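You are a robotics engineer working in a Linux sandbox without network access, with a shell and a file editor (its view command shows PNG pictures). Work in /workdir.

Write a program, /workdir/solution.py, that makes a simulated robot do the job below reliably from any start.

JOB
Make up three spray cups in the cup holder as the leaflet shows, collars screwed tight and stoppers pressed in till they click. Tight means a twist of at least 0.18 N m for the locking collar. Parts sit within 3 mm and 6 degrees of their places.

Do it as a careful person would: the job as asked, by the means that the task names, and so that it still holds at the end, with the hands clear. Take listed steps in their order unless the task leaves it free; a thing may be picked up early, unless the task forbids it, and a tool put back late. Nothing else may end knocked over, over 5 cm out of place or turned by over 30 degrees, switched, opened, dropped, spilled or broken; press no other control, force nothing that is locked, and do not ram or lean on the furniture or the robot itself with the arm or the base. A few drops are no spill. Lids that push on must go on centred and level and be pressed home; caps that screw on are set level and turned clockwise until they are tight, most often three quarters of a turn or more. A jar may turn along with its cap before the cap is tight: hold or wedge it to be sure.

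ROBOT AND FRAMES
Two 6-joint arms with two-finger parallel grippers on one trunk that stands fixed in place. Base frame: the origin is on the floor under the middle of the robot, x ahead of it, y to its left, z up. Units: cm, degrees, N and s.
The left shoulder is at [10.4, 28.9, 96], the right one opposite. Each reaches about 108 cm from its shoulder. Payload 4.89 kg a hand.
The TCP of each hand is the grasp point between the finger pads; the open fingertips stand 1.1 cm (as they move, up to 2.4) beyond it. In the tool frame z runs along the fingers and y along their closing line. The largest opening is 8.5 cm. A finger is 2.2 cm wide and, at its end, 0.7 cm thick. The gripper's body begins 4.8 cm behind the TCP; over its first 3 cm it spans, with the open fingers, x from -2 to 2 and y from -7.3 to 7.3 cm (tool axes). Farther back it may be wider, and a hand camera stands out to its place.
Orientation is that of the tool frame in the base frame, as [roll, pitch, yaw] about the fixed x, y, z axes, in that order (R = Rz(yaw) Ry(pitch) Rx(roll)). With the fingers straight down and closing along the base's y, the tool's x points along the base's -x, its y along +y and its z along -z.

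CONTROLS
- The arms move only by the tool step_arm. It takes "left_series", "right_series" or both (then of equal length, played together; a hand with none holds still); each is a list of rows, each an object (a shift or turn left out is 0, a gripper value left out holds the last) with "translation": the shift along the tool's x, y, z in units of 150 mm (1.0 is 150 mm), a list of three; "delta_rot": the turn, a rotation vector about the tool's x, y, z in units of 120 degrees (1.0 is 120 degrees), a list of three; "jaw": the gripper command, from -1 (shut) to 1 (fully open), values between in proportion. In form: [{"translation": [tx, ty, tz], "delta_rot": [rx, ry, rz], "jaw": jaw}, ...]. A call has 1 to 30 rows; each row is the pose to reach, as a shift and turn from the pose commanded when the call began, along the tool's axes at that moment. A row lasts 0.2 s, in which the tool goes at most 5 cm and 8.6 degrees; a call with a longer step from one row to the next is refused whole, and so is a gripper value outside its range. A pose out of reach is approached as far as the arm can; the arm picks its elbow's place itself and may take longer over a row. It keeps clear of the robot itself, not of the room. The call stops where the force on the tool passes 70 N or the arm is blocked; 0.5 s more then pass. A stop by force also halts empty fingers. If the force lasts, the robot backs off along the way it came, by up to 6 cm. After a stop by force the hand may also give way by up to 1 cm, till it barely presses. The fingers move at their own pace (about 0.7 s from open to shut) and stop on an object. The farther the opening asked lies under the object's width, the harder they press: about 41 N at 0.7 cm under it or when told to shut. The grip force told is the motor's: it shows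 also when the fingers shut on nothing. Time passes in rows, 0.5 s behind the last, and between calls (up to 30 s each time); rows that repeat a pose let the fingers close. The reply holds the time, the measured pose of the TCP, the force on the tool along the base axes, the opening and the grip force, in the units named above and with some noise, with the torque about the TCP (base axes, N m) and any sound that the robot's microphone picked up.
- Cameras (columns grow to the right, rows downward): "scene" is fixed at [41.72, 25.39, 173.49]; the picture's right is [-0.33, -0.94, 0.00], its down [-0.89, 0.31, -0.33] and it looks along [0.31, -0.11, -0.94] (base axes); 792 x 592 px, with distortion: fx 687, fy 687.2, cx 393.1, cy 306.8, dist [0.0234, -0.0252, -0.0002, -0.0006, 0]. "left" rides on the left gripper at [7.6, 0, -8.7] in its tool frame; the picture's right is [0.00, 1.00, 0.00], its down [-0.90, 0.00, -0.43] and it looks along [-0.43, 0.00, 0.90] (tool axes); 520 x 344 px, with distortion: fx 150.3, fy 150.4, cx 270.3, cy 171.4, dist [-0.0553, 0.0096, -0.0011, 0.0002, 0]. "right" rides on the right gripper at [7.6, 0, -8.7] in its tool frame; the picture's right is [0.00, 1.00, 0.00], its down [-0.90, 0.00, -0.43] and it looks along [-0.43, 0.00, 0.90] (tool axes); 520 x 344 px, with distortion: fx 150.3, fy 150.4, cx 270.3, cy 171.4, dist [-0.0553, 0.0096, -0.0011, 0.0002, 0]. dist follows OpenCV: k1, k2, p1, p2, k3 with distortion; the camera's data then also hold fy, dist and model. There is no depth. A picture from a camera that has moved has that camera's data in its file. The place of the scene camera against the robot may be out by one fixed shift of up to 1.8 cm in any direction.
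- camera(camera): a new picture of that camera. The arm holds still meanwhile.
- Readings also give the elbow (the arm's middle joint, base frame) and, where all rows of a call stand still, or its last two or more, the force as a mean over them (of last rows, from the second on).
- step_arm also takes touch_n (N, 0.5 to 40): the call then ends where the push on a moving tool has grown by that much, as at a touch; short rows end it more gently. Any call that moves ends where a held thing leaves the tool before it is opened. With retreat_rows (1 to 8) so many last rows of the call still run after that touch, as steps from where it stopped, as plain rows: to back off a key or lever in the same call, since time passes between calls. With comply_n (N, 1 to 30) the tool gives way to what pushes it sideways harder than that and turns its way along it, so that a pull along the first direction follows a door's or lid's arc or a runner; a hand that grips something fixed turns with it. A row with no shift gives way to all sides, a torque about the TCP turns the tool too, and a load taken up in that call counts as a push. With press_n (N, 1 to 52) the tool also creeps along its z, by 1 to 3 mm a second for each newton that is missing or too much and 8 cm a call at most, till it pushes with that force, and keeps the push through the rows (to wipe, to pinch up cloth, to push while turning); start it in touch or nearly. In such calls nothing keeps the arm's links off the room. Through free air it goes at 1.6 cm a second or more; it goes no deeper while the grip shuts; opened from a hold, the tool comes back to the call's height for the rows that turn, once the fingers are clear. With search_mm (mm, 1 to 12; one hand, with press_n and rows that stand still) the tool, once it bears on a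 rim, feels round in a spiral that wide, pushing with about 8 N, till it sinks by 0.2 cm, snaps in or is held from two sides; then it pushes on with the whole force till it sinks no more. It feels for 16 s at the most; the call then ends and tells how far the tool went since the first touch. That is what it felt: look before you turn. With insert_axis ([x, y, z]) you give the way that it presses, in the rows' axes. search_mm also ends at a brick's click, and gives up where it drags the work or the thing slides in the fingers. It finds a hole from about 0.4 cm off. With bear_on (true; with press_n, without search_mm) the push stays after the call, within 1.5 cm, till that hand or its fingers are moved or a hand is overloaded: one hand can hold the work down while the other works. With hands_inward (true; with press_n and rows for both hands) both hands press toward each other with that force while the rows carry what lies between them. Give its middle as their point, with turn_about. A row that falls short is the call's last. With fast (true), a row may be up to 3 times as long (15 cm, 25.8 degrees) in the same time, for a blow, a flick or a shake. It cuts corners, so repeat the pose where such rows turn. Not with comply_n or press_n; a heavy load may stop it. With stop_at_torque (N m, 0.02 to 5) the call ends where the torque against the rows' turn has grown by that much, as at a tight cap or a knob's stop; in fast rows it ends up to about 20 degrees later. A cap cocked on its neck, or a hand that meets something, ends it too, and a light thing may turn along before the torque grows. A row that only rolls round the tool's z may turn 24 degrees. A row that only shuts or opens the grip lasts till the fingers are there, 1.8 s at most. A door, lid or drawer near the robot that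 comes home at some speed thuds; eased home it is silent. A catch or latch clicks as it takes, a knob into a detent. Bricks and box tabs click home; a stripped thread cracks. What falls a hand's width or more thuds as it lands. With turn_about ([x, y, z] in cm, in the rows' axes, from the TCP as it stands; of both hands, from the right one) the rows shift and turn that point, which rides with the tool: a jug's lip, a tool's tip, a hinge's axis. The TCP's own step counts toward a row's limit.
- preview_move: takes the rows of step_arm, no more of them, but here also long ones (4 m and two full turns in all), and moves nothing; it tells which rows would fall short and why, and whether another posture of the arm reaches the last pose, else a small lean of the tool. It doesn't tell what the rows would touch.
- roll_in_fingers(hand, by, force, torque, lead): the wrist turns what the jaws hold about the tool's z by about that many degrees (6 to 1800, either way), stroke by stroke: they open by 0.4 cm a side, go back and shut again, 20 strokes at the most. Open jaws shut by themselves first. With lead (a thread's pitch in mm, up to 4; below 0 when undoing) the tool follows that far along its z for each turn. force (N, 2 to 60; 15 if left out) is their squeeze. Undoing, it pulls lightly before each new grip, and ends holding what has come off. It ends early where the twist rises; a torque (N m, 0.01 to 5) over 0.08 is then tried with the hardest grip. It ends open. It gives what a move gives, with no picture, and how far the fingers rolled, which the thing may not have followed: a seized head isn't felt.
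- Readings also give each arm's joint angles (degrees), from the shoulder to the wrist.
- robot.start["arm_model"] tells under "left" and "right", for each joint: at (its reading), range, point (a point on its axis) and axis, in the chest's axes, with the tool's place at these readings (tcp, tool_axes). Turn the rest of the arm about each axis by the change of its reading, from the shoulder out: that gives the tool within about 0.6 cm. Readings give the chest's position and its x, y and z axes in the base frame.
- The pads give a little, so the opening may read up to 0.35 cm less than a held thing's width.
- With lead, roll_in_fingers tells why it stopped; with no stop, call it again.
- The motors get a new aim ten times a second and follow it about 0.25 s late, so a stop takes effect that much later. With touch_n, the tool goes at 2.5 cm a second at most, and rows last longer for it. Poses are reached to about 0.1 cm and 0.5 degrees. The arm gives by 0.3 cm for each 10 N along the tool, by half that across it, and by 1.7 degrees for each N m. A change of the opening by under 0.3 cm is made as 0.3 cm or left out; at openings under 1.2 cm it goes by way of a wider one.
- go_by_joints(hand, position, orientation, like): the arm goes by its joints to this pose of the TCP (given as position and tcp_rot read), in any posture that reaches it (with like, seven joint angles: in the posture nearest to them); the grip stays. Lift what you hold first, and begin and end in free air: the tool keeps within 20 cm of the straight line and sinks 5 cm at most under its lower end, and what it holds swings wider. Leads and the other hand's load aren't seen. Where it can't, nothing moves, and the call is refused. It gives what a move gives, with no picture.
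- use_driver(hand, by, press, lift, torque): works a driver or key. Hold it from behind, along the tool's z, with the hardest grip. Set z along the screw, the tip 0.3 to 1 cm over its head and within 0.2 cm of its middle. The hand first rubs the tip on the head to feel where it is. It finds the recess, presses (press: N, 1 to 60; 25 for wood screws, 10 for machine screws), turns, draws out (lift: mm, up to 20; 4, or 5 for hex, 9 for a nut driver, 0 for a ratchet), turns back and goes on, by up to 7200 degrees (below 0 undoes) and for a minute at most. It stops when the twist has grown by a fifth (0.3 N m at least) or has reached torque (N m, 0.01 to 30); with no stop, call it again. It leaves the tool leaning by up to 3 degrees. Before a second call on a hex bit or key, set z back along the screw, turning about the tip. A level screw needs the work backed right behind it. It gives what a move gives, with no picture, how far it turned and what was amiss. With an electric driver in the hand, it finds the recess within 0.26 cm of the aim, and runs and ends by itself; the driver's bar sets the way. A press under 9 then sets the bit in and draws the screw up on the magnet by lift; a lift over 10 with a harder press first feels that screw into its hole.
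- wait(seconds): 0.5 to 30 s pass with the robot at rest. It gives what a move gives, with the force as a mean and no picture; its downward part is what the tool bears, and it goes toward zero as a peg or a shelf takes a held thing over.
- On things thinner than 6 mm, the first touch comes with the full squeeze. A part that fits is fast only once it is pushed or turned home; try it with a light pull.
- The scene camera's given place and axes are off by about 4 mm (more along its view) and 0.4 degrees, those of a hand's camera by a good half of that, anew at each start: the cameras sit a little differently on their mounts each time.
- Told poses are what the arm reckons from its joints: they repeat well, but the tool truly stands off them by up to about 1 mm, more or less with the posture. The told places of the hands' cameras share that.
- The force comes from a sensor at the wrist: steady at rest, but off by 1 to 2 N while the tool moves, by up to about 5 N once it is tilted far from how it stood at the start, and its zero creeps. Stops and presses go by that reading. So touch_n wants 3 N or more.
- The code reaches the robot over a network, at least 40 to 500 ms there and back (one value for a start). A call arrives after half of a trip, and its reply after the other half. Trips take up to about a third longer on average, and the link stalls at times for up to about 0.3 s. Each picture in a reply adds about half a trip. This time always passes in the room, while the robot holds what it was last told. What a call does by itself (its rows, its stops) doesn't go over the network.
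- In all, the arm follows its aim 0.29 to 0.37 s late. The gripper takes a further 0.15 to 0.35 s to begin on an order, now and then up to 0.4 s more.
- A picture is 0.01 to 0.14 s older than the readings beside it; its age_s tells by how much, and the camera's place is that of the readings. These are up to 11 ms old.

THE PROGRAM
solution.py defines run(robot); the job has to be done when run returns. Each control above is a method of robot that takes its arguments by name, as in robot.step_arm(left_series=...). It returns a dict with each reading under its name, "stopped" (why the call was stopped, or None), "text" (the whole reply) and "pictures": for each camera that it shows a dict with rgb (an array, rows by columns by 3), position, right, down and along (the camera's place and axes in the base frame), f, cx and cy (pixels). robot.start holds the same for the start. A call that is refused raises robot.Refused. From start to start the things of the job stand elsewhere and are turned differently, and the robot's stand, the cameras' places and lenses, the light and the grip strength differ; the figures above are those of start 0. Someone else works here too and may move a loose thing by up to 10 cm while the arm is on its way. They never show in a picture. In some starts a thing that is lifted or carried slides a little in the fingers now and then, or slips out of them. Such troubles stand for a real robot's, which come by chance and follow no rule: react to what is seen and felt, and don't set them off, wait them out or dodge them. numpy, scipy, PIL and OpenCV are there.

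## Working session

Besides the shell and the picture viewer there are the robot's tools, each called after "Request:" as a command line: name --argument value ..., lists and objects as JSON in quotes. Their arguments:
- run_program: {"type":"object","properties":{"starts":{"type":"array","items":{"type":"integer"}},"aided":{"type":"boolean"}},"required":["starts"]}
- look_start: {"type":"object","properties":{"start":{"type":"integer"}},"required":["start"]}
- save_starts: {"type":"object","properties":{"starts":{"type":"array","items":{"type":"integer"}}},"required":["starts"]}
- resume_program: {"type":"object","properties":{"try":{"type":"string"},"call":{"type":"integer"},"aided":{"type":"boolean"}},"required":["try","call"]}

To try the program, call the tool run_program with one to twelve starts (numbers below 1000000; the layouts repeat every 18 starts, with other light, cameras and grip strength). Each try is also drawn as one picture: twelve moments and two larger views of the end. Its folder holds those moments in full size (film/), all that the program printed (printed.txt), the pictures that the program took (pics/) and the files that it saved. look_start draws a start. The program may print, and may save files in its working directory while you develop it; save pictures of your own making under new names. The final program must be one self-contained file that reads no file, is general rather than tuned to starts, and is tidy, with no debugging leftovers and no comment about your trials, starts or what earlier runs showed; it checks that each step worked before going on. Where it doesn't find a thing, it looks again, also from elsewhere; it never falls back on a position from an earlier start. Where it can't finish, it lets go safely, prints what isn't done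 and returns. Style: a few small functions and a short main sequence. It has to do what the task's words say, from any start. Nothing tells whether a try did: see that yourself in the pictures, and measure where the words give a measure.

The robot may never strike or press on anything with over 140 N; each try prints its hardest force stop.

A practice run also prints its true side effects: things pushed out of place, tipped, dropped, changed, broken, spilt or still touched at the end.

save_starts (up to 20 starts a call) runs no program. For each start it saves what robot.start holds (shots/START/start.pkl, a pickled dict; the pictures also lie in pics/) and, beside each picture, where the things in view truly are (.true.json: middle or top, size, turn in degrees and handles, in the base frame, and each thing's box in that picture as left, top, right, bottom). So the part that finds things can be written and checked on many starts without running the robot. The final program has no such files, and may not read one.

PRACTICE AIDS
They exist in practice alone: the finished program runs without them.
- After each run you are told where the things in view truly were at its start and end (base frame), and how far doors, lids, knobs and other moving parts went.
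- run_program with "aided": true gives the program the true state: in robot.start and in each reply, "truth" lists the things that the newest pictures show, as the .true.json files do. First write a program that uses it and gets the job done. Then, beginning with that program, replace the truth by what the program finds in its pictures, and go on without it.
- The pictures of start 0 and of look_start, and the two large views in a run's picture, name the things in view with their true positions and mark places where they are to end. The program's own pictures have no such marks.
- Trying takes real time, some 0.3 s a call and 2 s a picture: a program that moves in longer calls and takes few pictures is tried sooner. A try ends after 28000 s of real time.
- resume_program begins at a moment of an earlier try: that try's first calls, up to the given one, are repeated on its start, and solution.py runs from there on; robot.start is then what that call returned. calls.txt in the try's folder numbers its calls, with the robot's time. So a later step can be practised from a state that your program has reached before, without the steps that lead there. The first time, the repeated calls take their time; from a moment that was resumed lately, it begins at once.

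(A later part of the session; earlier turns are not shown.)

View /workdir/runs/002_start1/pics/000_scene.png

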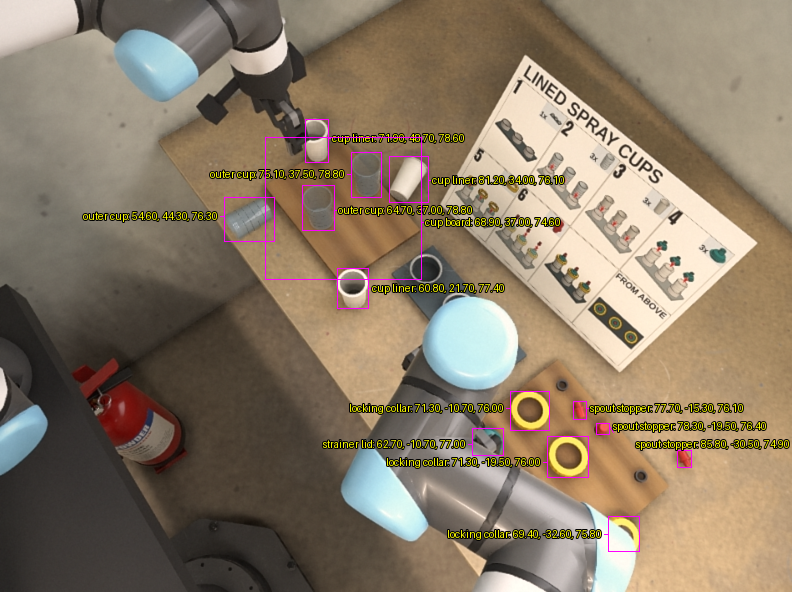

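```bash
cd /workdir; cat > tab.py <<'E'
import json,glob,pickle
for s in range(18):
    seen={}
    for c in ['scene','left','right']:
        for t in json.load(open(f'shots/{s}/pics/000_{c}.true.json'))['things']:
            seen[(t['name'],tuple(t['centre']))]=t
    st=pickle.load(open(f'shots/{s}/start.pkl','rb'))
    p=st['pictures']['scene']
    print('== start',s,'cam',p['position'],p['along'],p['f'],p['rgb'].shape, 'hand f',st['pictures']['left']['f'],st['pictures']['left']['rgb'].shape,st['left_position'],st['right_position'])
    for k in sorted(seen):
        t=seen[k]; print('   ',t['name'],t['centre'],t['size'],'yaw',t['yaw'],'tilt',t['tilt'],t['foot_top_z'], {a:b for a,b in t.items() if a not in('name','centre','size','yaw','tilt','foot_top_z','box')} or '')
E
python3 tab.py
```

```text
== start 0 cam [ 41.72  25.39 173.49] [ 0.3098 -0.1081 -0.9446] 687.0 (592, 792, 3) hand f 150.3 (344, 520, 3) [62.74, 47.07, 107.76] [53.39, -17.05, 107.87]
    cup board [79.0, 37.1, 74.6] [24.0, 17.0, 1.2] yaw -90.0 tilt 0 [74.0, 75.2] 
    cup liner [83.2, 37.0, 78.6] [5.0, 5.0, 6.8] yaw -90.0 tilt 0 [75.2, 82.0] 
    cup liner [83.2, 45.1, 78.6] [5.0, 5.0, 6.8] yaw -90.0 tilt 0 [75.2, 82.0] 
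    cup liner [85.8, 26.6, 78.6] [5.0, 5.0, 6.8] yaw 65.0 tilt 0 [75.2, 82.0] 
    locking collar [79.4, -27.9, 76.0] [5.8, 5.8, 1.6] yaw 180.0 tilt 0 [75.2, 76.7] 
    locking collar [81.3, -19.5, 76.0] [5.8, 5.8, 1.6] yaw -90.0 tilt 0 [75.2, 76.7] 
    locking collar [81.3, -10.7, 76.0] [5.8, 5.8, 1.6] yaw -90.0 tilt 0 [75.2, 76.7] 
    outer cup [71.1, 37.5, 78.8] [5.0, 5.0, 7.2] yaw 26.0 tilt 0 [75.2, 82.4] 
    outer cup [73.5, 25.3, 78.8] [5.0, 5.0, 7.2] yaw 21.0 tilt 0 [75.2, 82.4] 
    outer cup [74.8, 45.2, 78.8] [5.0, 5.0, 7.2] yaw -90.0 tilt 0 [75.2, 82.4] 
    spout stopper [88.0, -8.7, 76.1] [1.8, 1.8, 2.5] yaw 167.0 tilt 99 [75.0, 77.2] 
    spout stopper [88.3, -28.3, 76.4] [1.8, 1.8, 2.5] yaw -90.0 tilt 0 [75.2, 77.7] 
    spout stopper [88.3, -19.5, 76.4] [1.8, 1.8, 2.5] yaw -90.0 tilt 0 [75.2, 77.7] 
    strainer lid [69.5, -28.7, 77.0] [5.0, 5.0, 3.6] yaw -21.0 tilt 0 [75.2, 78.8] 
    strainer lid [72.7, -19.5, 77.0] [5.0, 5.0, 3.6] yaw -90.0 tilt 0 [75.2, 78.8] 
    strainer lid [72.7, -10.7, 77.0] [5.0, 5.0, 3.6] yaw -90.0 tilt 0 [75.2, 78.8] 
== start 1 cam [ 41.21 -17.05 180.23] [ 0.218   0.2944 -0.9305] 676.0 (592, 792, 3) hand f 150.3 (344, 520, 3) [62.85, 41.64, 98.46] [55.64, -6.71, 100.5]
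    cup board [68.9, 37.0, 74.6] [24.0, 17.0, 1.2] yaw -90.0 tilt 0 [74.0, 75.2] 
    cup liner [60.8, 21.7, 77.4] [5.0, 5.0, 6.8] yaw 24.0 tilt 0 [74.0, 80.8] 
    cup liner [71.9, 48.7, 78.6] [5.0, 5.0, 6.8] yaw 83.0 tilt 0 [75.2, 82.1] 
    cup liner [81.2, 34.0, 76.1] [5.0, 5.0, 6.8] yaw 114.0 tilt 84 [73.1, 79.2] 
    locking collar [69.4, -32.6, 75.8] [5.8, 5.8, 1.6] yaw -112.0 tilt 21 [73.7, 77.9] 
    locking collar [71.3, -19.5, 76.0] [5.8, 5.8, 1.6] yaw -90.0 tilt 0 [75.2, 76.7] 
    locking collar [71.3, -10.7, 76.0] [5.8, 5.8, 1.6] yaw -90.0 tilt 0 [75.2, 76.7] 
    outer cup [54.6, 44.3, 76.3] [5.0, 5.0, 7.2] yaw 85.0 tilt 87 [72.6, 79.9] 
    outer cup [64.7, 37.0, 78.8] [5.0, 5.0, 7.2] yaw -90.0 tilt 0 [75.2, 82.4] 
    outer cup [75.1, 37.5, 78.8] [5.0, 5.0, 7.2] yaw 139.0 tilt 0 [75.2, 82.4] 
    spout stopper [77.7, -15.3, 76.1] [1.8, 1.8, 2.5] yaw -60.0 tilt 99 [74.8, 77.3] 
    spout stopper [78.3, -19.5, 76.4] [1.8, 1.8, 2.5] yaw -90.0 tilt 0 [75.2, 77.7] 
    spout stopper [85.8, -30.5, 74.9] [1.8, 1.8, 2.5] yaw 151.0 tilt 99 [73.4, 76.3] 
    strainer lid [60.7, -30.2, 77.0] [5.0, 5.0, 3.6] yaw -126.0 tilt 0 [75.2, 78.8] 
    strainer lid [62.7, -19.5, 77.0] [5.0, 5.0, 3.6] yaw -90.0 tilt 0 [75.2, 78.8] 
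    strainer lid [62.7, -10.7, 77.0] [5.0, 5.0, 3.6] yaw -90.0 tilt 0 [75.2, 78.8] 
== start 2 cam [ 32.95  18.15 181.89] [ 0.2092 -0.057  -0.9762] 701.5 (592, 792, 3) hand f 150.3 (344, 520, 3) [65.62, 42.14, 103.55] [67.63, -16.71, 100.94]
    cup liner [71.2, 24.5, 78.6] [5.0, 5.0, 6.8] yaw 95.0 tilt 0 [75.2, 82.0] 
    cup liner [71.9, 42.1, 78.6] [5.0, 5.0, 6.8] yaw 91.0 tilt 0 [75.2, 82.1] 
    cup liner [72.4, 31.3, 78.6] [5.0, 5.0, 6.8] yaw -173.0 tilt 0 [75.2, 82.0] 
    lid board [64.9, -24.5, 75.0] [25.0, 22.0, 2.0] yaw -90.0 tilt 0 [74.0, 76.0] 
    locking collar [66.3, -33.3, 76.0] [5.8, 5.8, 1.6] yaw -90.0 tilt 0 [75.2, 76.7] 
    locking collar [66.3, -24.5, 76.0] [5.8, 5.8, 1.6] yaw -90.0 tilt 0 [75.2, 76.7] 
    locking collar [66.3, -15.7, 76.0] [5.8, 5.8, 1.6] yaw -90.0 tilt 0 [75.2, 76.7] 
    outer cup [52.9, 41.7, 76.3] [5.0, 5.0, 7.2] yaw 92.0 tilt 87 [72.6, 79.9] 
    outer cup [59.5, 21.7, 78.8] [5.0, 5.0, 7.2] yaw 126.0 tilt 0 [75.2, 82.4] 
    outer cup [61.8, 30.5, 78.8] [5.0, 5.0, 7.2] yaw -88.0 tilt 0 [75.2, 82.4] 
    spout stopper [73.3, -24.5, 76.4] [1.8, 1.8, 2.5] yaw -90.0 tilt 0 [75.2, 77.7] 
    spout stopper [73.3, -15.7, 76.4] [1.8, 1.8, 2.5] yaw -90.0 tilt 0 [75.2, 77.7] 
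    spout stopper [74.2, -39.4, 74.9] [1.8, 1.8, 2.5] yaw -175.0 tilt 99 [73.4, 76.3] 
    strainer lid [56.3, -36.4, 77.0] [5.0, 5.0, 3.6] yaw -122.0 tilt 0 [75.2, 78.8] 
    strainer lid [57.7, -15.7, 77.0] [5.0, 5.0, 3.6] yaw -90.0 tilt 0 [75.2, 78.8] 
    strainer lid [58.4, -26.3, 77.0] [5.0, 5.0, 3.6] yaw -146.0 tilt 0 [75.2, 78.8] 
== start 3 cam [ 15.58 -60.81 146.81] [ 0.4785  0.5072 -0.7168] 809.0 (592, 792, 3) hand f 150.3 (344, 520, 3) [56.02, 40.26, 106.54] [55.32, -9.24, 104.89]
    cup board [66.3, 32.0, 74.6] [24.0, 17.0, 1.2] yaw -96.0 tilt 0 [74.0, 75.2] 
    cup liner [70.4, 31.5, 78.6] [5.0, 5.0, 6.8] yaw -96.0 tilt 0 [75.2, 82.0] 
    cup liner [71.7, 24.9, 78.6] [5.0, 5.0, 6.8] yaw 79.0 tilt 0 [75.2, 82.0] 
    cup liner [71.9, 42.7, 78.6] [5.0, 5.0, 6.8] yaw -156.0 tilt 0 [75.2, 82.0] 
    locking collar [65.1, -24.4, 76.0] [5.8, 5.8, 1.6] yaw -172.0 tilt 0 [75.2, 76.7] 
    locking collar [65.9, -36.1, 76.0] [5.8, 5.8, 1.6] yaw -112.0 tilt 0 [75.2, 76.7] 
    locking collar [68.0, -16.9, 76.0] [5.8, 5.8, 1.6] yaw 88.0 tilt 0 [75.2, 76.7] 
    outer cup [54.1, 43.9, 76.3] [5.0, 5.0, 7.2] yaw 71.0 tilt 87 [73.2, 79.4] 
    outer cup [60.8, 21.9, 78.8] [5.0, 5.0, 7.2] yaw -1.0 tilt 0 [75.2, 82.4] 
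    outer cup [62.1, 32.4, 78.8] [5.0, 5.0, 7.2] yaw -96.0 tilt 0 [75.2, 82.4] 
    spout stopper [73.3, -24.5, 76.4] [1.8, 1.8, 2.5] yaw -90.0 tilt 0 [75.2, 77.7] 
    spout stopper [73.3, -15.7, 76.4] [1.8, 1.8, 2.5] yaw -90.0 tilt 0 [75.2, 77.7] 
    spout stopper [78.2, -32.0, 74.9] [1.8, 1.8, 2.5] yaw -12.0 tilt 99 [73.6, 76.1] 
    strainer lid [53.7, -38.6, 76.4] [5.0, 5.0, 3.6] yaw -88.0 tilt 27 [73.5, 79.3] 
    strainer lid [57.7, -24.5, 77.0] [5.0, 5.0, 3.6] yaw -90.0 tilt 0 [75.2, 78.8] 
    strainer lid [58.1, -13.4, 77.0] [5.0, 5.0, 3.6] yaw 138.0 tilt 0 [75.2, 78.8] 
== start 4 cam [ 42.35  20.04 179.44] [ 0.2093 -0.1358 -0.9684] 696.7 (592, 792, 3) hand f 150.3 (344, 520, 3) [57.04, 25.16, 101.94] [65.06, -23.45, 100.73]
    cup liner [75.4, 17.4, 78.6] [5.0, 5.0, 6.8] yaw -146.0 tilt 0 [75.2, 82.0] 
    cup liner [76.6, 27.5, 78.6] [5.0, 5.0, 6.8] yaw -69.0 tilt 0 [75.2, 82.0] 
    cup liner [82.5, 35.9, 76.1] [5.0, 5.0, 6.8] yaw -80.0 tilt 84 [72.3, 79.9] 
    lid board [69.9, -29.5, 75.0] [25.0, 22.0, 2.0] yaw -90.0 tilt 0 [74.0, 76.0] 
    locking collar [71.3, -20.7, 76.0] [5.8, 5.8, 1.6] yaw -90.0 tilt 0 [75.2, 76.7] 
    locking collar [72.4, -30.3, 76.0] [5.8, 5.8, 1.6] yaw 104.0 tilt 0 [75.2, 76.7] 
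    locking collar [74.5, -41.7, 76.0] [5.8, 5.8, 1.6] yaw -118.0 tilt 0 [75.2, 76.7] 
    outer cup [63.4, 9.5, 76.3] [5.0, 5.0, 7.2] yaw -11.0 tilt 87 [73.2, 79.4] 
    outer cup [64.7, 27.0, 78.8] [5.0, 5.0, 7.2] yaw -90.0 tilt 0 [75.2, 82.4] 
    outer cup [69.5, 37.7, 78.8] [5.0, 5.0, 7.2] yaw -150.0 tilt 0 [75.2, 82.4] 
    spout stopper [78.1, -27.0, 76.1] [1.8, 1.8, 2.5] yaw 168.0 tilt 99 [75.0, 77.2] 
    spout stopper [78.3, -20.7, 76.4] [1.8, 1.8, 2.5] yaw -90.0 tilt 0 [75.2, 77.7] 
    spout stopper [80.8, -38.6, 76.1] [1.8, 1.8, 2.5] yaw -102.0 tilt 99 [75.0, 77.2] 
    strainer lid [60.4, -43.3, 76.5] [5.0, 5.0, 3.6] yaw -76.0 tilt 32 [73.4, 79.6] 
    strainer lid [62.7, -29.5, 77.0] [5.0, 5.0, 3.6] yaw -90.0 tilt 0 [75.2, 78.8] 
    strainer lid [62.9, -18.8, 77.0] [5.0, 5.0, 3.6] yaw 167.0 tilt 0 [75.2, 78.8] 
== start 5 cam [ 26.67   6.39 178.78] [ 0.2586 -0.0235 -0.9657] 704.6 (592, 792, 3) hand f 150.3 (344, 520, 3) [64.95, 38.87, 103.7] [61.15, -26.23, 107.39]
    cup board [58.9, 27.0, 74.6] [24.0, 17.0, 1.2] yaw -90.0 tilt 0 [74.0, 75.2] 
    cup liner [61.5, 16.2, 78.6] [5.0, 5.0, 6.8] yaw 170.0 tilt 0 [75.2, 82.0] 
    cup liner [65.4, 34.8, 78.6] [5.0, 5.0, 6.8] yaw -36.0 tilt 0 [75.2, 82.0] 
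    cup liner [73.7, 25.9, 76.1] [5.0, 5.0, 6.8] yaw -101.0 tilt 84 [72.6, 79.6] 
    locking collar [60.8, -41.3, 76.0] [5.8, 5.8, 1.6] yaw 35.0 tilt 0 [75.2, 76.7] 
    locking collar [61.3, -29.5, 76.0] [5.8, 5.8, 1.6] yaw -90.0 tilt 0 [75.2, 76.7] 
    locking collar [62.2, -18.5, 76.0] [5.8, 5.8, 1.6] yaw 171.0 tilt 0 [75.2, 76.7] 
    outer cup [54.6, 16.6, 78.8] [5.0, 5.0, 7.2] yaw -179.0 tilt 0 [75.2, 82.4] 
    outer cup [54.7, 27.0, 78.8] [5.0, 5.0, 7.2] yaw -90.0 tilt 0 [75.2, 82.4] 
    outer cup [54.7, 35.1, 78.8] [5.0, 5.0, 7.2] yaw -90.0 tilt 0 [75.2, 82.4] 
    spout stopper [66.8, -25.0, 76.1] [1.8, 1.8, 2.5] yaw -46.0 tilt 99 [75.0, 77.2] 
    spout stopper [68.3, -29.5, 76.4] [1.8, 1.8, 2.5] yaw -90.0 tilt 0 [75.2, 77.7] 
    spout stopper [73.5, -41.2, 74.9] [1.8, 1.8, 2.5] yaw 111.0 tilt 99 [73.4, 76.3] 
    strainer lid [51.5, -41.8, 77.0] [5.0, 5.0, 3.6] yaw -87.0 tilt 0 [75.2, 78.8] 
    strainer lid [52.7, -20.7, 77.0] [5.0, 5.0, 3.6] yaw -90.0 tilt 0 [75.2, 78.8] 
    strainer lid [54.0, -29.9, 77.0] [5.0, 5.0, 3.6] yaw -74.0 tilt 0 [75.2, 78.8] 
== start 6 cam [  10.49 -105.38  137.38] [ 0.4627  0.7907 -0.4008] 809.0 (592, 792, 3) hand f 150.3 (344, 520, 3) [63.08, 33.28, 105.5] [62.85, -15.66, 105.31]
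    cup board [73.9, 32.0, 74.6] [24.0, 17.0, 1.2] yaw -90.0 tilt 0 [74.0, 75.2] 
    cup liner [78.1, 40.1, 78.6] [5.0, 5.0, 6.8] yaw -90.0 tilt 0 [75.2, 82.0] 
    cup liner [81.5, 31.9, 78.6] [5.0, 5.0, 6.8] yaw -96.0 tilt 0 [75.2, 82.0] 
    cup liner [85.9, 24.4, 76.1] [5.0, 5.0, 6.8] yaw -90.0 tilt 84 [72.3, 79.9] 
    locking collar [76.4, -16.7, 76.0] [5.8, 5.8, 1.6] yaw -87.0 tilt 0 [75.2, 76.7] 
    locking collar [76.8, -25.5, 76.0] [5.8, 5.8, 1.6] yaw -87.0 tilt 0 [75.2, 76.7] 
    locking collar [77.2, -34.3, 76.0] [5.8, 5.8, 1.6] yaw -87.0 tilt 0 [75.2, 76.7] 
    outer cup [66.1, 29.4, 78.8] [5.0, 5.0, 7.2] yaw 91.0 tilt 0 [75.2, 82.4] 
    outer cup [70.6, 48.5, 76.3] [5.0, 5.0, 7.2] yaw 0.0 tilt 87 [73.2, 79.4] 
    outer cup [73.6, 31.1, 78.8] [5.0, 5.0, 7.2] yaw 2.0 tilt 0 [75.2, 82.4] 
    spout stopper [81.9, -13.8, 76.1] [1.8, 1.8, 2.5] yaw 127.0 tilt 99 [74.8, 77.3] 
    spout stopper [82.3, -21.3, 76.1] [1.8, 1.8, 2.5] yaw -79.0 tilt 99 [74.8, 77.3] 
    spout stopper [88.1, -38.2, 74.9] [1.8, 1.8, 2.5] yaw -67.0 tilt 99 [73.6, 76.1] 
    strainer lid [63.5, -35.8, 76.5] [5.0, 5.0, 3.6] yaw 14.0 tilt 32 [73.4, 79.5] 
    strainer lid [67.8, -17.1, 77.0] [5.0, 5.0, 3.6] yaw -87.0 tilt 0 [75.2, 78.8] 
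    strainer lid [68.2, -25.9, 77.0] [5.0, 5.0, 3.6] yaw -87.0 tilt 0 [75.2, 78.8] 
== start 7 cam [ 26.7  -10.3  177.84] [ 0.3806  0.1488 -0.9127] 742.3 (592, 792, 3) hand f 150.3 (344, 520, 3) [65.52, 28.55, 100.01] [65.01, -29.82, 107.13]
    cup board [71.2, 27.1, 74.6] [24.0, 17.0, 1.2] yaw -99.0 tilt 0 [74.0, 75.2] 
    cup liner [74.1, 18.4, 78.6] [5.0, 5.0, 6.8] yaw -99.0 tilt 0 [75.2, 82.0] 
    cup liner [75.4, 26.4, 78.6] [5.0, 5.0, 6.8] yaw -99.0 tilt 0 [75.2, 82.0] 
    cup liner [78.7, 43.4, 76.1] [5.0, 5.0, 6.8] yaw -17.0 tilt 84 [72.3, 79.9] 
    locking collar [71.3, -38.3, 76.0] [5.8, 5.8, 1.6] yaw -90.0 tilt 0 [75.2, 76.7] 
    locking collar [71.3, -29.5, 76.0] [5.8, 5.8, 1.6] yaw -90.0 tilt 0 [75.2, 76.7] 
    locking collar [71.3, -20.7, 76.0] [5.8, 5.8, 1.6] yaw -90.0 tilt 0 [75.2, 76.7] 
    outer cup [63.3, 13.6, 77.6] [5.0, 5.0, 7.2] yaw 137.0 tilt 0 [74.0, 81.2] 
    outer cup [64.8, 27.3, 78.8] [5.0, 5.0, 7.2] yaw -131.0 tilt 0 [75.2, 82.4] 
    outer cup [69.6, 35.7, 78.8] [5.0, 5.0, 7.2] yaw 75.0 tilt 0 [75.2, 82.4] 
    spout stopper [76.5, -23.9, 76.1] [1.8, 1.8, 2.5] yaw 128.0 tilt 99 [74.8, 77.3] 
    spout stopper [78.3, -31.7, 76.1] [1.8, 1.8, 2.5] yaw 19.0 tilt 99 [74.8, 77.3] 
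    spout stopper [82.4, -37.2, 74.9] [1.8, 1.8, 2.5] yaw -14.0 tilt 99 [73.4, 76.3] 
    strainer lid [62.7, -38.3, 77.0] [5.0, 5.0, 3.6] yaw -90.0 tilt 0 [75.2, 78.8] 
    strainer lid [62.7, -20.7, 77.0] [5.0, 5.0, 3.6] yaw -90.0 tilt 0 [75.2, 78.8] 
    strainer lid [63.6, -28.3, 77.0] [5.0, 5.0, 3.6] yaw 166.0 tilt 0 [75.2, 78.8] 
== start 8 cam [ 37.6   22.62 177.72] [ 0.2214 -0.1332 -0.966 ] 644.4 (592, 792, 3) hand f 150.3 (344, 520, 3) [68.23, 38.39, 103.61] [54.63, -12.6, 101.46]
    cup board [68.9, 32.0, 74.6] [24.0, 17.0, 1.2] yaw -90.0 tilt 0 [74.0, 75.2] 
    cup liner [73.1, 23.9, 78.6] [5.0, 5.0, 6.8] yaw -90.0 tilt 0 [75.2, 82.0] 
    cup liner [81.1, 41.3, 76.1] [5.0, 5.0, 6.8] yaw -97.0 tilt 84 [72.3, 79.9] 
    cup liner [82.2, 31.4, 76.1] [5.0, 5.0, 6.8] yaw 116.0 tilt 84 [72.9, 79.3] 
    locking collar [71.3, -24.5, 76.0] [5.8, 5.8, 1.6] yaw -90.0 tilt 0 [75.2, 76.7] 
    locking collar [71.3, -15.7, 76.0] [5.8, 5.8, 1.6] yaw -90.0 tilt 0 [75.2, 76.7] 
    locking collar [72.2, -36.5, 76.0] [5.8, 5.8, 1.6] yaw -176.0 tilt 0 [75.2, 76.7] 
    outer cup [63.7, 16.6, 77.6] [5.0, 5.0, 7.2] yaw 162.0 tilt 0 [74.0, 81.2] 
    outer cup [64.7, 32.0, 78.8] [5.0, 5.0, 7.2] yaw -90.0 tilt 0 [75.2, 82.4] 
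    outer cup [64.7, 40.1, 78.8] [5.0, 5.0, 7.2] yaw -90.0 tilt 0 [75.2, 82.4] 
    spout stopper [77.6, -20.1, 76.1] [1.8, 1.8, 2.5] yaw -51.0 tilt 99 [74.8, 77.3] 
    spout stopper [78.3, -33.3, 76.4] [1.8, 1.8, 2.5] yaw -90.0 tilt 0 [75.2, 77.7] 
    spout stopper [78.3, -24.5, 76.4] [1.8, 1.8, 2.5] yaw -90.0 tilt 0 [75.2, 77.7] 
    strainer lid [60.2, -38.4, 76.4] [5.0, 5.0, 3.6] yaw -77.0 tilt 30 [73.4, 79.5] 
    strainer lid [62.7, -15.7, 77.0] [5.0, 5.0, 3.6] yaw -90.0 tilt 0 [75.2, 78.8] 
    strainer lid [62.9, -25.5, 77.0] [5.0, 5.0, 3.6] yaw 96.0 tilt 0 [75.2, 78.8] 
== start 9 cam [  -8.68 -116.83  183.06] [ 0.4448  0.6826 -0.5798] 809.0 (592, 792, 3) hand f 150.3 (344, 520, 3) [54.05, 38.99, 103.0] [55.41, -8.62, 104.16]
    cup board [63.9, 32.0, 74.6] [24.0, 17.0, 1.2] yaw -90.0 tilt 0 [74.0, 75.2] 
    cup liner [68.1, 23.9, 78.6] [5.0, 5.0, 6.8] yaw -90.0 tilt 0 [75.2, 82.0] 
    cup liner [71.2, 39.5, 78.6] [5.0, 5.0, 6.8] yaw 62.0 tilt 0 [75.2, 82.0] 
    cup liner [72.1, 31.2, 78.6] [5.0, 5.0, 6.8] yaw -88.0 tilt 0 [75.2, 82.1] 
    locking collar [66.3, -33.3, 76.0] [5.8, 5.8, 1.6] yaw -90.0 tilt 0 [75.2, 76.7] 
    locking collar [66.3, -24.5, 76.0] [5.8, 5.8, 1.6] yaw -90.0 tilt 0 [75.2, 76.7] 
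    locking collar [67.2, -15.6, 76.0] [5.8, 5.8, 1.6] yaw -3.0 tilt 0 [75.2, 76.7] 
    outer cup [55.7, 22.6, 78.8] [5.0, 5.0, 7.2] yaw -39.0 tilt 0 [75.2, 82.4] 
    outer cup [59.7, 32.0, 78.8] [5.0, 5.0, 7.2] yaw -90.0 tilt 0 [75.2, 82.4] 
    outer cup [59.7, 40.1, 78.8] [5.0, 5.0, 7.2] yaw -90.0 tilt 0 [75.2, 82.4] 
    spout stopper [73.3, -33.3, 76.4] [1.8, 1.8, 2.5] yaw -90.0 tilt 0 [75.2, 77.7] 
    spout stopper [73.3, -24.5, 76.4] [1.8, 1.8, 2.5] yaw -90.0 tilt 0 [75.2, 77.7] 
    spout stopper [73.3, -15.7, 76.4] [1.8, 1.8, 2.5] yaw -90.0 tilt 0 [75.2, 77.7] 
    strainer lid [54.6, -35.3, 77.0] [5.0, 5.0, 3.6] yaw -146.0 tilt 0 [75.2, 78.8] 
    strainer lid [57.6, -23.7, 77.0] [5.0, 5.0, 3.6] yaw 39.0 tilt 0 [75.2, 78.8] 
    strainer lid [57.7, -15.7, 77.0] [5.0, 5.0, 3.6] yaw -90.0 tilt 0 [75.2, 78.8] 
== start 10 cam [ 46.3  -83.49 127.93] [ 0.2732  0.823  -0.498 ] 711.5 (592, 792, 3) hand f 150.3 (344, 520, 3) [63.19, 36.97, 107.27] [60.29, -17.52, 104.28]
    cup liner [67.4, 13.1, 77.4] [5.0, 5.0, 6.8] yaw -9.0 tilt 0 [74.0, 80.8] 
    cup liner [79.8, 26.2, 78.6] [5.0, 5.0, 6.8] yaw 57.0 tilt 0 [75.2, 82.0] 
    cup liner [80.4, 37.9, 78.6] [5.0, 5.0, 6.8] yaw -13.0 tilt 0 [75.2, 82.0] 
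    lid board [74.9, -29.5, 75.0] [25.0, 22.0, 2.0] yaw -90.0 tilt 0 [74.0, 76.0] 
    locking collar [76.3, -29.5, 76.0] [5.8, 5.8, 1.6] yaw -90.0 tilt 0 [75.2, 76.7] 
    locking collar [76.3, -20.7, 76.0] [5.8, 5.8, 1.6] yaw -90.0 tilt 0 [75.2, 76.7] 
    locking collar [77.9, -39.6, 76.0] [5.8, 5.8, 1.6] yaw 37.0 tilt 0 [75.2, 76.7] 
    outer cup [70.6, 38.6, 78.8] [5.0, 5.0, 7.2] yaw -52.0 tilt 0 [75.2, 82.4] 
    outer cup [71.2, 22.2, 78.8] [5.0, 5.0, 7.2] yaw 114.0 tilt 0 [75.2, 82.4] 
    outer cup [81.4, 18.6, 78.8] [5.0, 5.0, 7.2] yaw 179.0 tilt 0 [75.2, 82.4] 
    spout stopper [82.1, -27.8, 76.1] [1.8, 1.8, 2.5] yaw 63.0 tilt 93 [75.0, 77.2] 
    spout stopper [83.3, -20.7, 76.4] [1.8, 1.8, 2.5] yaw -90.0 tilt 0 [75.2, 77.7] 
    spout stopper [83.6, -43.0, 75.2] [1.8, 1.8, 2.5] yaw -179.0 tilt 180 [74.0, 76.5] 
    strainer lid [66.1, -41.6, 77.0] [5.0, 5.0, 3.6] yaw 156.0 tilt 0 [75.2, 78.8] 
    strainer lid [67.7, -29.5, 77.0] [5.0, 5.0, 3.6] yaw -90.0 tilt 0 [75.2, 78.8] 
    strainer lid [67.7, -20.7, 77.0] [5.0, 5.0, 3.6] yaw -90.0 tilt 0 [75.2, 78.8] 
== start 11 cam [ 34.53   2.96 179.91] [ 0.3049  0.067  -0.95  ] 705.4 (592, 792, 3) hand f 150.3 (344, 520, 3) [62.87, 33.39, 104.38] [59.71, -23.64, 107.1]
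    cup board [68.9, 27.0, 74.6] [24.0, 17.0, 1.2] yaw -90.0 tilt 0 [74.0, 75.2] 
    cup liner [68.7, 36.7, 78.6] [5.0, 5.0, 6.8] yaw 162.0 tilt 0 [75.2, 82.0] 
    cup liner [76.9, 26.1, 78.6] [5.0, 5.0, 6.8] yaw 73.0 tilt 0 [75.2, 82.0] 
    cup liner [82.1, 20.3, 76.1] [5.0, 5.0, 6.8] yaw 98.0 tilt 84 [72.4, 79.9] 
    locking collar [70.8, -39.4, 76.0] [5.8, 5.8, 1.6] yaw 1.0 tilt 0 [75.2, 76.7] 
    locking collar [71.3, -29.5, 76.0] [5.8, 5.8, 1.6] yaw -90.0 tilt 0 [75.2, 76.7] 
    locking collar [72.2, -19.4, 76.0] [5.8, 5.8, 1.6] yaw -4.0 tilt 0 [75.2, 76.7] 
    outer cup [60.8, 38.9, 78.8] [5.0, 5.0, 7.2] yaw -154.0 tilt 0 [75.2, 82.4] 
    outer cup [64.0, 12.7, 77.6] [5.0, 5.0, 7.2] yaw 89.0 tilt 0 [74.0, 81.2] 
    outer cup [65.4, 22.9, 78.8] [5.0, 5.0, 7.2] yaw -64.0 tilt 0 [75.2, 82.4] 
    spout stopper [76.6, -39.7, 76.1] [1.8, 1.8, 2.5] yaw -175.0 tilt 99 [75.0, 77.2] 
    spout stopper [77.0, -31.5, 76.1] [1.8, 1.8, 2.5] yaw -163.0 tilt 99 [75.0, 77.2] 
    spout stopper [78.3, -20.7, 76.4] [1.8, 1.8, 2.5] yaw -90.0 tilt 0 [75.2, 77.7] 
    strainer lid [62.7, -38.3, 77.0] [5.0, 5.0, 3.6] yaw -90.0 tilt 0 [75.2, 78.8] 
    strainer lid [62.7, -29.5, 77.0] [5.0, 5.0, 3.6] yaw -90.0 tilt 0 [75.2, 78.8] 
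    strainer lid [62.7, -20.7, 77.0] [5.0, 5.0, 3.6] yaw -90.0 tilt 0 [75.2, 78.8] 
== start 12 cam [ 48.32  18.59 181.43] [ 0.1898 -0.068  -0.9795] 635.7 (592, 792, 3) hand f 150.3 (344, 520, 3) [63.48, 33.37, 99.92] [64.13, -19.12, 108.69]
    cup board [78.9, 32.0, 74.6] [24.0, 17.0, 1.2] yaw -90.0 tilt 0 [74.0, 75.2] 
    cup liner [82.0, 43.5, 78.6] [5.0, 5.0, 6.8] yaw 5.0 tilt 0 [75.2, 82.1] 
    cup liner [86.6, 23.3, 78.6] [5.0, 5.0, 6.8] yaw -179.0 tilt 0 [75.2, 82.0] 
    cup liner [93.4, 31.4, 76.1] [5.0, 5.0, 6.8] yaw -86.0 tilt 84 [72.9, 79.3] 
    locking collar [80.2, -36.8, 76.0] [5.8, 5.8, 1.6] yaw 75.0 tilt 0 [75.2, 76.7] 
    locking collar [81.3, -24.5, 76.0] [5.8, 5.8, 1.6] yaw -90.0 tilt 0 [75.2, 76.7] 
    locking collar [81.3, -15.7, 76.0] [5.8, 5.8, 1.6] yaw -90.0 tilt 0 [75.2, 76.7] 
    outer cup [70.0, 49.0, 76.3] [5.0, 5.0, 7.2] yaw 10.0 tilt 87 [72.6, 79.9] 
    outer cup [70.8, 23.9, 78.8] [5.0, 5.0, 7.2] yaw -61.0 tilt 0 [75.2, 82.4] 
    outer cup [71.7, 32.8, 78.8] [5.0, 5.0, 7.2] yaw -99.0 tilt 0 [75.2, 82.4] 
    spout stopper [88.3, -24.5, 76.4] [1.8, 1.8, 2.5] yaw -90.0 tilt 0 [75.2, 77.7] 
    spout stopper [88.3, -15.7, 76.4] [1.8, 1.8, 2.5] yaw -90.0 tilt 0 [75.2, 77.7] 
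    spout stopper [93.5, -15.1, 74.9] [1.8, 1.8, 2.5] yaw 80.0 tilt 99 [73.4, 76.3] 
    strainer lid [70.5, -38.4, 76.5] [5.0, 5.0, 3.6] yaw 40.0 tilt 31 [73.1, 79.8] 
    strainer lid [72.1, -26.9, 77.0] [5.0, 5.0, 3.6] yaw -173.0 tilt 0 [75.2, 78.8] 
    strainer lid [72.8, -18.8, 77.0] [5.0, 5.0, 3.6] yaw 14.0 tilt 0 [75.2, 78.8] 
== start 13 cam [ 34.16   9.5  183.26] [ 0.2235 -0.0589 -0.9729] 746.0 (592, 792, 3) hand f 150.3 (344, 520, 3) [61.49, 35.25, 98.7] [54.48, -23.39, 102.69]
    cup board [63.9, 27.0, 74.6] [24.0, 17.0, 1.2] yaw -90.0 tilt 0 [74.0, 75.2] 
    cup liner [70.5, 26.8, 78.6] [5.0, 5.0, 6.8] yaw 173.0 tilt 0 [75.2, 82.0] 
    cup liner [72.1, 34.1, 78.6] [5.0, 5.0, 6.8] yaw 153.0 tilt 0 [75.2, 82.1] 
    cup liner [75.6, 18.3, 77.3] [5.0, 5.0, 6.8] yaw 98.0 tilt 59 [72.7, 81.8] 
    locking collar [66.3, -29.5, 76.0] [5.8, 5.8, 1.6] yaw -90.0 tilt 0 [75.2, 76.7] 
    locking collar [66.6, -41.2, 76.0] [5.8, 5.8, 1.6] yaw -62.0 tilt 0 [75.2, 76.7] 
    locking collar [67.5, -19.6, 76.0] [5.8, 5.8, 1.6] yaw 16.0 tilt 0 [75.2, 76.7] 
    outer cup [56.5, 19.5, 78.8] [5.0, 5.0, 7.2] yaw -79.0 tilt 0 [75.2, 82.4] 
    outer cup [58.7, 26.9, 78.8] [5.0, 5.0, 7.2] yaw 163.0 tilt 0 [75.2, 82.4] 
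    outer cup [59.6, 43.9, 76.3] [5.0, 5.0, 7.2] yaw 4.0 tilt 87 [72.6, 79.9] 
    spout stopper [73.3, -29.5, 76.4] [1.8, 1.8, 2.5] yaw -90.0 tilt 0 [75.2, 77.7] 
    spout stopper [73.3, -20.7, 76.4] [1.8, 1.8, 2.5] yaw -90.0 tilt 0 [75.2, 77.7] 
    spout stopper [77.7, -32.6, 74.9] [1.8, 1.8, 2.5] yaw -21.0 tilt 99 [73.4, 76.3] 
    strainer lid [57.7, -20.7, 77.0] [5.0, 5.0, 3.6] yaw -90.0 tilt 0 [75.2, 78.8] 
    strainer lid [58.1, -40.4, 77.0] [5.0, 5.0, 3.6] yaw -160.0 tilt 0 [75.2, 78.8] 
    strainer lid [59.5, -28.9, 77.0] [5.0, 5.0, 3.6] yaw -90.0 tilt 0 [75.2, 78.8] 
== start 14 cam [ 27.19  38.53 162.58] [ 0.4089 -0.3375 -0.8479] 653.4 (592, 792, 3) hand f 150.3 (344, 520, 3) [71.49, 36.79, 99.86] [51.92, -21.19, 102.97]
    cup board [73.9, 27.0, 74.6] [24.0, 17.0, 1.2] yaw -90.0 tilt 0 [74.0, 75.2] 
    cup liner [78.1, 18.9, 78.6] [5.0, 5.0, 6.8] yaw -90.0 tilt 0 [75.2, 82.0] 
    cup liner [78.1, 27.0, 78.6] [5.0, 5.0, 6.8] yaw -90.0 tilt 0 [75.2, 82.0] 
    cup liner [78.4, 37.7, 78.6] [5.0, 5.0, 6.8] yaw -60.0 tilt 0 [75.2, 82.0] 
    locking collar [75.4, -21.1, 76.0] [5.8, 5.8, 1.6] yaw -89.0 tilt 0 [75.2, 76.7] 
    locking collar [76.0, -38.0, 76.0] [5.8, 5.8, 1.6] yaw -93.0 tilt 0 [75.2, 76.7] 
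    locking collar [76.5, -29.2, 76.0] [5.8, 5.8, 1.6] yaw -93.0 tilt 0 [75.2, 76.7] 
    outer cup [66.9, 28.2, 78.8] [5.0, 5.0, 7.2] yaw 100.0 tilt 0 [75.2, 82.4] 
    outer cup [67.4, 37.1, 78.8] [5.0, 5.0, 7.2] yaw 104.0 tilt 0 [75.2, 82.4] 
    outer cup [69.0, 10.5, 76.3] [5.0, 5.0, 7.2] yaw 180.0 tilt 87 [73.2, 79.4] 
    spout stopper [79.8, -22.2, 76.1] [1.8, 1.8, 2.5] yaw 142.0 tilt 99 [74.9, 77.2] 
    spout stopper [82.2, -24.9, 76.1] [1.8, 1.8, 2.5] yaw 110.0 tilt 99 [74.8, 77.3] 
    spout stopper [83.0, -38.3, 76.4] [1.8, 1.8, 2.5] yaw -93.0 tilt 0 [75.2, 77.7] 
    strainer lid [67.1, -40.7, 77.0] [5.0, 5.0, 3.6] yaw 38.0 tilt 0 [75.2, 78.8] 
    strainer lid [67.9, -28.8, 77.0] [5.0, 5.0, 3.6] yaw -93.0 tilt 0 [75.2, 78.8] 
    strainer lid [68.3, -20.0, 77.0] [5.0, 5.0, 3.6] yaw -93.0 tilt 0 [75.2, 78.8] 
== start 15 cam [ 26.84  -5.39 176.44] [ 0.3875  0.1114 -0.9151] 688.7 (592, 792, 3) hand f 150.3 (344, 520, 3) [55.39, 34.68, 102.78] [67.22, -28.27, 106.09]
    cup liner [72.2, 17.8, 78.6] [5.0, 5.0, 6.8] yaw -169.0 tilt 0 [75.2, 82.0] 
    cup liner [74.0, 26.0, 78.6] [5.0, 5.0, 6.8] yaw -94.0 tilt 0 [75.2, 82.0] 
    cup liner [74.4, 37.6, 78.6] [5.0, 5.0, 6.8] yaw 127.0 tilt 0 [75.2, 82.1] 
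    lid board [69.9, -29.5, 75.0] [25.0, 22.0, 2.0] yaw -90.0 tilt 0 [74.0, 76.0] 
    locking collar [71.3, -38.3, 76.0] [5.8, 5.8, 1.6] yaw -90.0 tilt 0 [75.2, 76.7] 
    locking collar [71.3, -29.5, 76.0] [5.8, 5.8, 1.6] yaw -90.0 tilt 0 [75.2, 76.7] 
    locking collar [71.3, -20.7, 76.0] [5.8, 5.8, 1.6] yaw -90.0 tilt 0 [75.2, 76.7] 
    outer cup [62.3, 35.5, 78.8] [5.0, 5.0, 7.2] yaw 86.0 tilt 0 [75.2, 82.4] 
    outer cup [65.0, 18.6, 78.8] [5.0, 5.0, 7.2] yaw -94.0 tilt 0 [75.2, 82.4] 
    outer cup [65.6, 26.6, 78.8] [5.0, 5.0, 7.2] yaw -94.0 tilt 0 [75.2, 82.4] 
    spout stopper [78.3, -29.5, 76.4] [1.8, 1.8, 2.5] yaw -90.0 tilt 0 [75.2, 77.7] 
    spout stopper [78.3, -20.7, 76.4] [1.8, 1.8, 2.5] yaw -90.0 tilt 0 [75.2, 77.7] 
    spout stopper [80.4, -37.9, 76.1] [1.8, 1.8, 2.5] yaw -4.0 tilt 99 [74.6, 77.5] 
    strainer lid [62.7, -29.5, 77.0] [5.0, 5.0, 3.6] yaw -90.0 tilt 0 [75.2, 78.8] 
    strainer lid [62.7, -20.7, 77.0] [5.0, 5.0, 3.6] yaw -90.0 tilt 0 [75.2, 78.8] 
    strainer lid [63.8, -40.3, 77.0] [5.0, 5.0, 3.6] yaw 8.0 tilt 0 [75.2, 78.8] 
== start 16 cam [ 47.92   3.49 178.12] [ 0.2169  0.0308 -0.9757] 730.4 (592, 792, 3) hand f 150.3 (344, 520, 3) [50.7, 23.92, 103.89] [54.81, -11.64, 106.91]
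    cup board [72.8, 32.2, 74.6] [24.0, 17.0, 1.2] yaw -94.0 tilt 0 [74.0, 75.2] 
    cup liner [65.6, 17.7, 77.4] [5.0, 5.0, 6.8] yaw 78.0 tilt 0 [74.0, 80.8] 
    cup liner [77.6, 40.0, 78.6] [5.0, 5.0, 6.8] yaw -94.0 tilt 0 [75.2, 82.0] 
    cup liner [79.5, 21.8, 78.6] [5.0, 5.0, 6.8] yaw 107.0 tilt 0 [75.2, 82.0] 
    locking collar [76.3, -33.3, 76.0] [5.8, 5.8, 1.6] yaw -90.0 tilt 0 [75.2, 76.7] 
    locking collar [76.3, -24.5, 76.0] [5.8, 5.8, 1.6] yaw -90.0 tilt 0 [75.2, 76.7] 
    locking collar [76.3, -15.7, 76.0] [5.8, 5.8, 1.6] yaw -90.0 tilt 0 [75.2, 76.7] 
    outer cup [68.1, 24.5, 78.8] [5.0, 5.0, 7.2] yaw -94.0 tilt 0 [75.2, 82.4] 
    outer cup [68.6, 32.6, 78.8] [5.0, 5.0, 7.2] yaw -94.0 tilt 0 [75.2, 82.4] 
    outer cup [69.2, 40.6, 78.8] [5.0, 5.0, 7.2] yaw -94.0 tilt 0 [75.2, 82.4] 
    spout stopper [81.8, -23.2, 76.1] [1.8, 1.8, 2.5] yaw 86.0 tilt 99 [75.0, 77.2] 
    spout stopper [83.3, -33.3, 76.4] [1.8, 1.8, 2.5] yaw -90.0 tilt 0 [75.2, 77.7] 
    spout stopper [83.3, -15.7, 76.4] [1.8, 1.8, 2.5] yaw -90.0 tilt 0 [75.2, 77.7] 
    strainer lid [65.0, -35.0, 77.0] [5.0, 5.0, 3.6] yaw 154.0 tilt 0 [75.2, 78.8] 
    strainer lid [67.7, -24.5, 77.0] [5.0, 5.0, 3.6] yaw -90.0 tilt 0 [75.2, 78.8] 
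    strainer lid [67.7, -15.7, 77.0] [5.0, 5.0, 3.6] yaw -90.0 tilt 0 [75.2, 78.8] 
== start 17 cam [ 52.05  20.09 180.83] [ 0.2188 -0.0958 -0.9711] 761.8 (592, 792, 3) hand f 150.3 (344, 520, 3) [60.27, 30.53, 105.24] [61.23, -14.7, 107.11]
    cup board [78.9, 32.0, 74.6] [24.0, 17.0, 1.2] yaw -90.0 tilt 0 [74.0, 75.2] 
    cup liner [72.4, 31.5, 78.6] [5.0, 5.0, 6.8] yaw -5.0 tilt 0 [75.2, 82.0] 
    cup liner [84.6, 41.0, 78.6] [5.0, 5.0, 6.8] yaw 85.0 tilt 0 [75.2, 82.0] 
    cup liner [89.4, 32.9, 77.4] [5.0, 5.0, 6.8] yaw 162.0 tilt 0 [74.0, 80.8] 
    locking collar [80.7, -33.4, 76.0] [5.8, 5.8, 1.6] yaw -92.0 tilt 0 [75.2, 76.7] 
    locking collar [81.0, -24.6, 76.0] [5.8, 5.8, 1.6] yaw -92.0 tilt 0 [75.2, 76.7] 
    locking collar [81.2, -15.8, 76.0] [5.8, 5.8, 1.6] yaw -92.0 tilt 0 [75.2, 76.7] 
    outer cup [72.5, 23.4, 78.8] [5.0, 5.0, 7.2] yaw 82.0 tilt 0 [75.2, 82.4] 
    outer cup [73.3, 41.9, 78.8] [5.0, 5.0, 7.2] yaw -10.0 tilt 0 [75.2, 82.4] 
    outer cup [81.7, 31.3, 78.8] [5.0, 5.0, 7.2] yaw -173.0 tilt 0 [75.2, 82.4] 
    spout stopper [87.8, -39.8, 74.9] [1.8, 1.8, 2.5] yaw -144.0 tilt 99 [73.6, 76.1] 
    spout stopper [88.0, -24.8, 76.4] [1.8, 1.8, 2.5] yaw -92.0 tilt 0 [75.2, 77.7] 
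    spout stopper [88.2, -16.0, 76.4] [1.8, 1.8, 2.5] yaw -92.0 tilt 0 [75.2, 77.7] 
    strainer lid [71.5, -25.1, 77.0] [5.0, 5.0, 3.6] yaw -33.0 tilt 0 [75.2, 78.8] 
    strainer lid [72.1, -33.1, 77.0] [5.0, 5.0, 3.6] yaw -92.0 tilt 0 [75.2, 78.8] 
    strainer lid [72.6, -15.6, 77.0] [5.0, 5.0, 3.6] yaw -92.0 tilt 0 [75.2, 78.8] 
```

```bash
cd /workdir; python3 -c "
import cv2,numpy as np
for g in range(5):
    ims=[cv2.imread(f'shots/{s}/pics/000_scene.png') for s in range(g*4,min(18,g*4+4))]
    ims=[cv2.resize(i,(792,592)) for i in ims]
    while len(ims)<4: ims.append(ims[0]*0)
    cv2.imwrite(f'pics/m{g}.png',np.vstack([np.hstack(ims[:2]),np.hstack(ims[2:])]))
"
```

```text
(no output)
```

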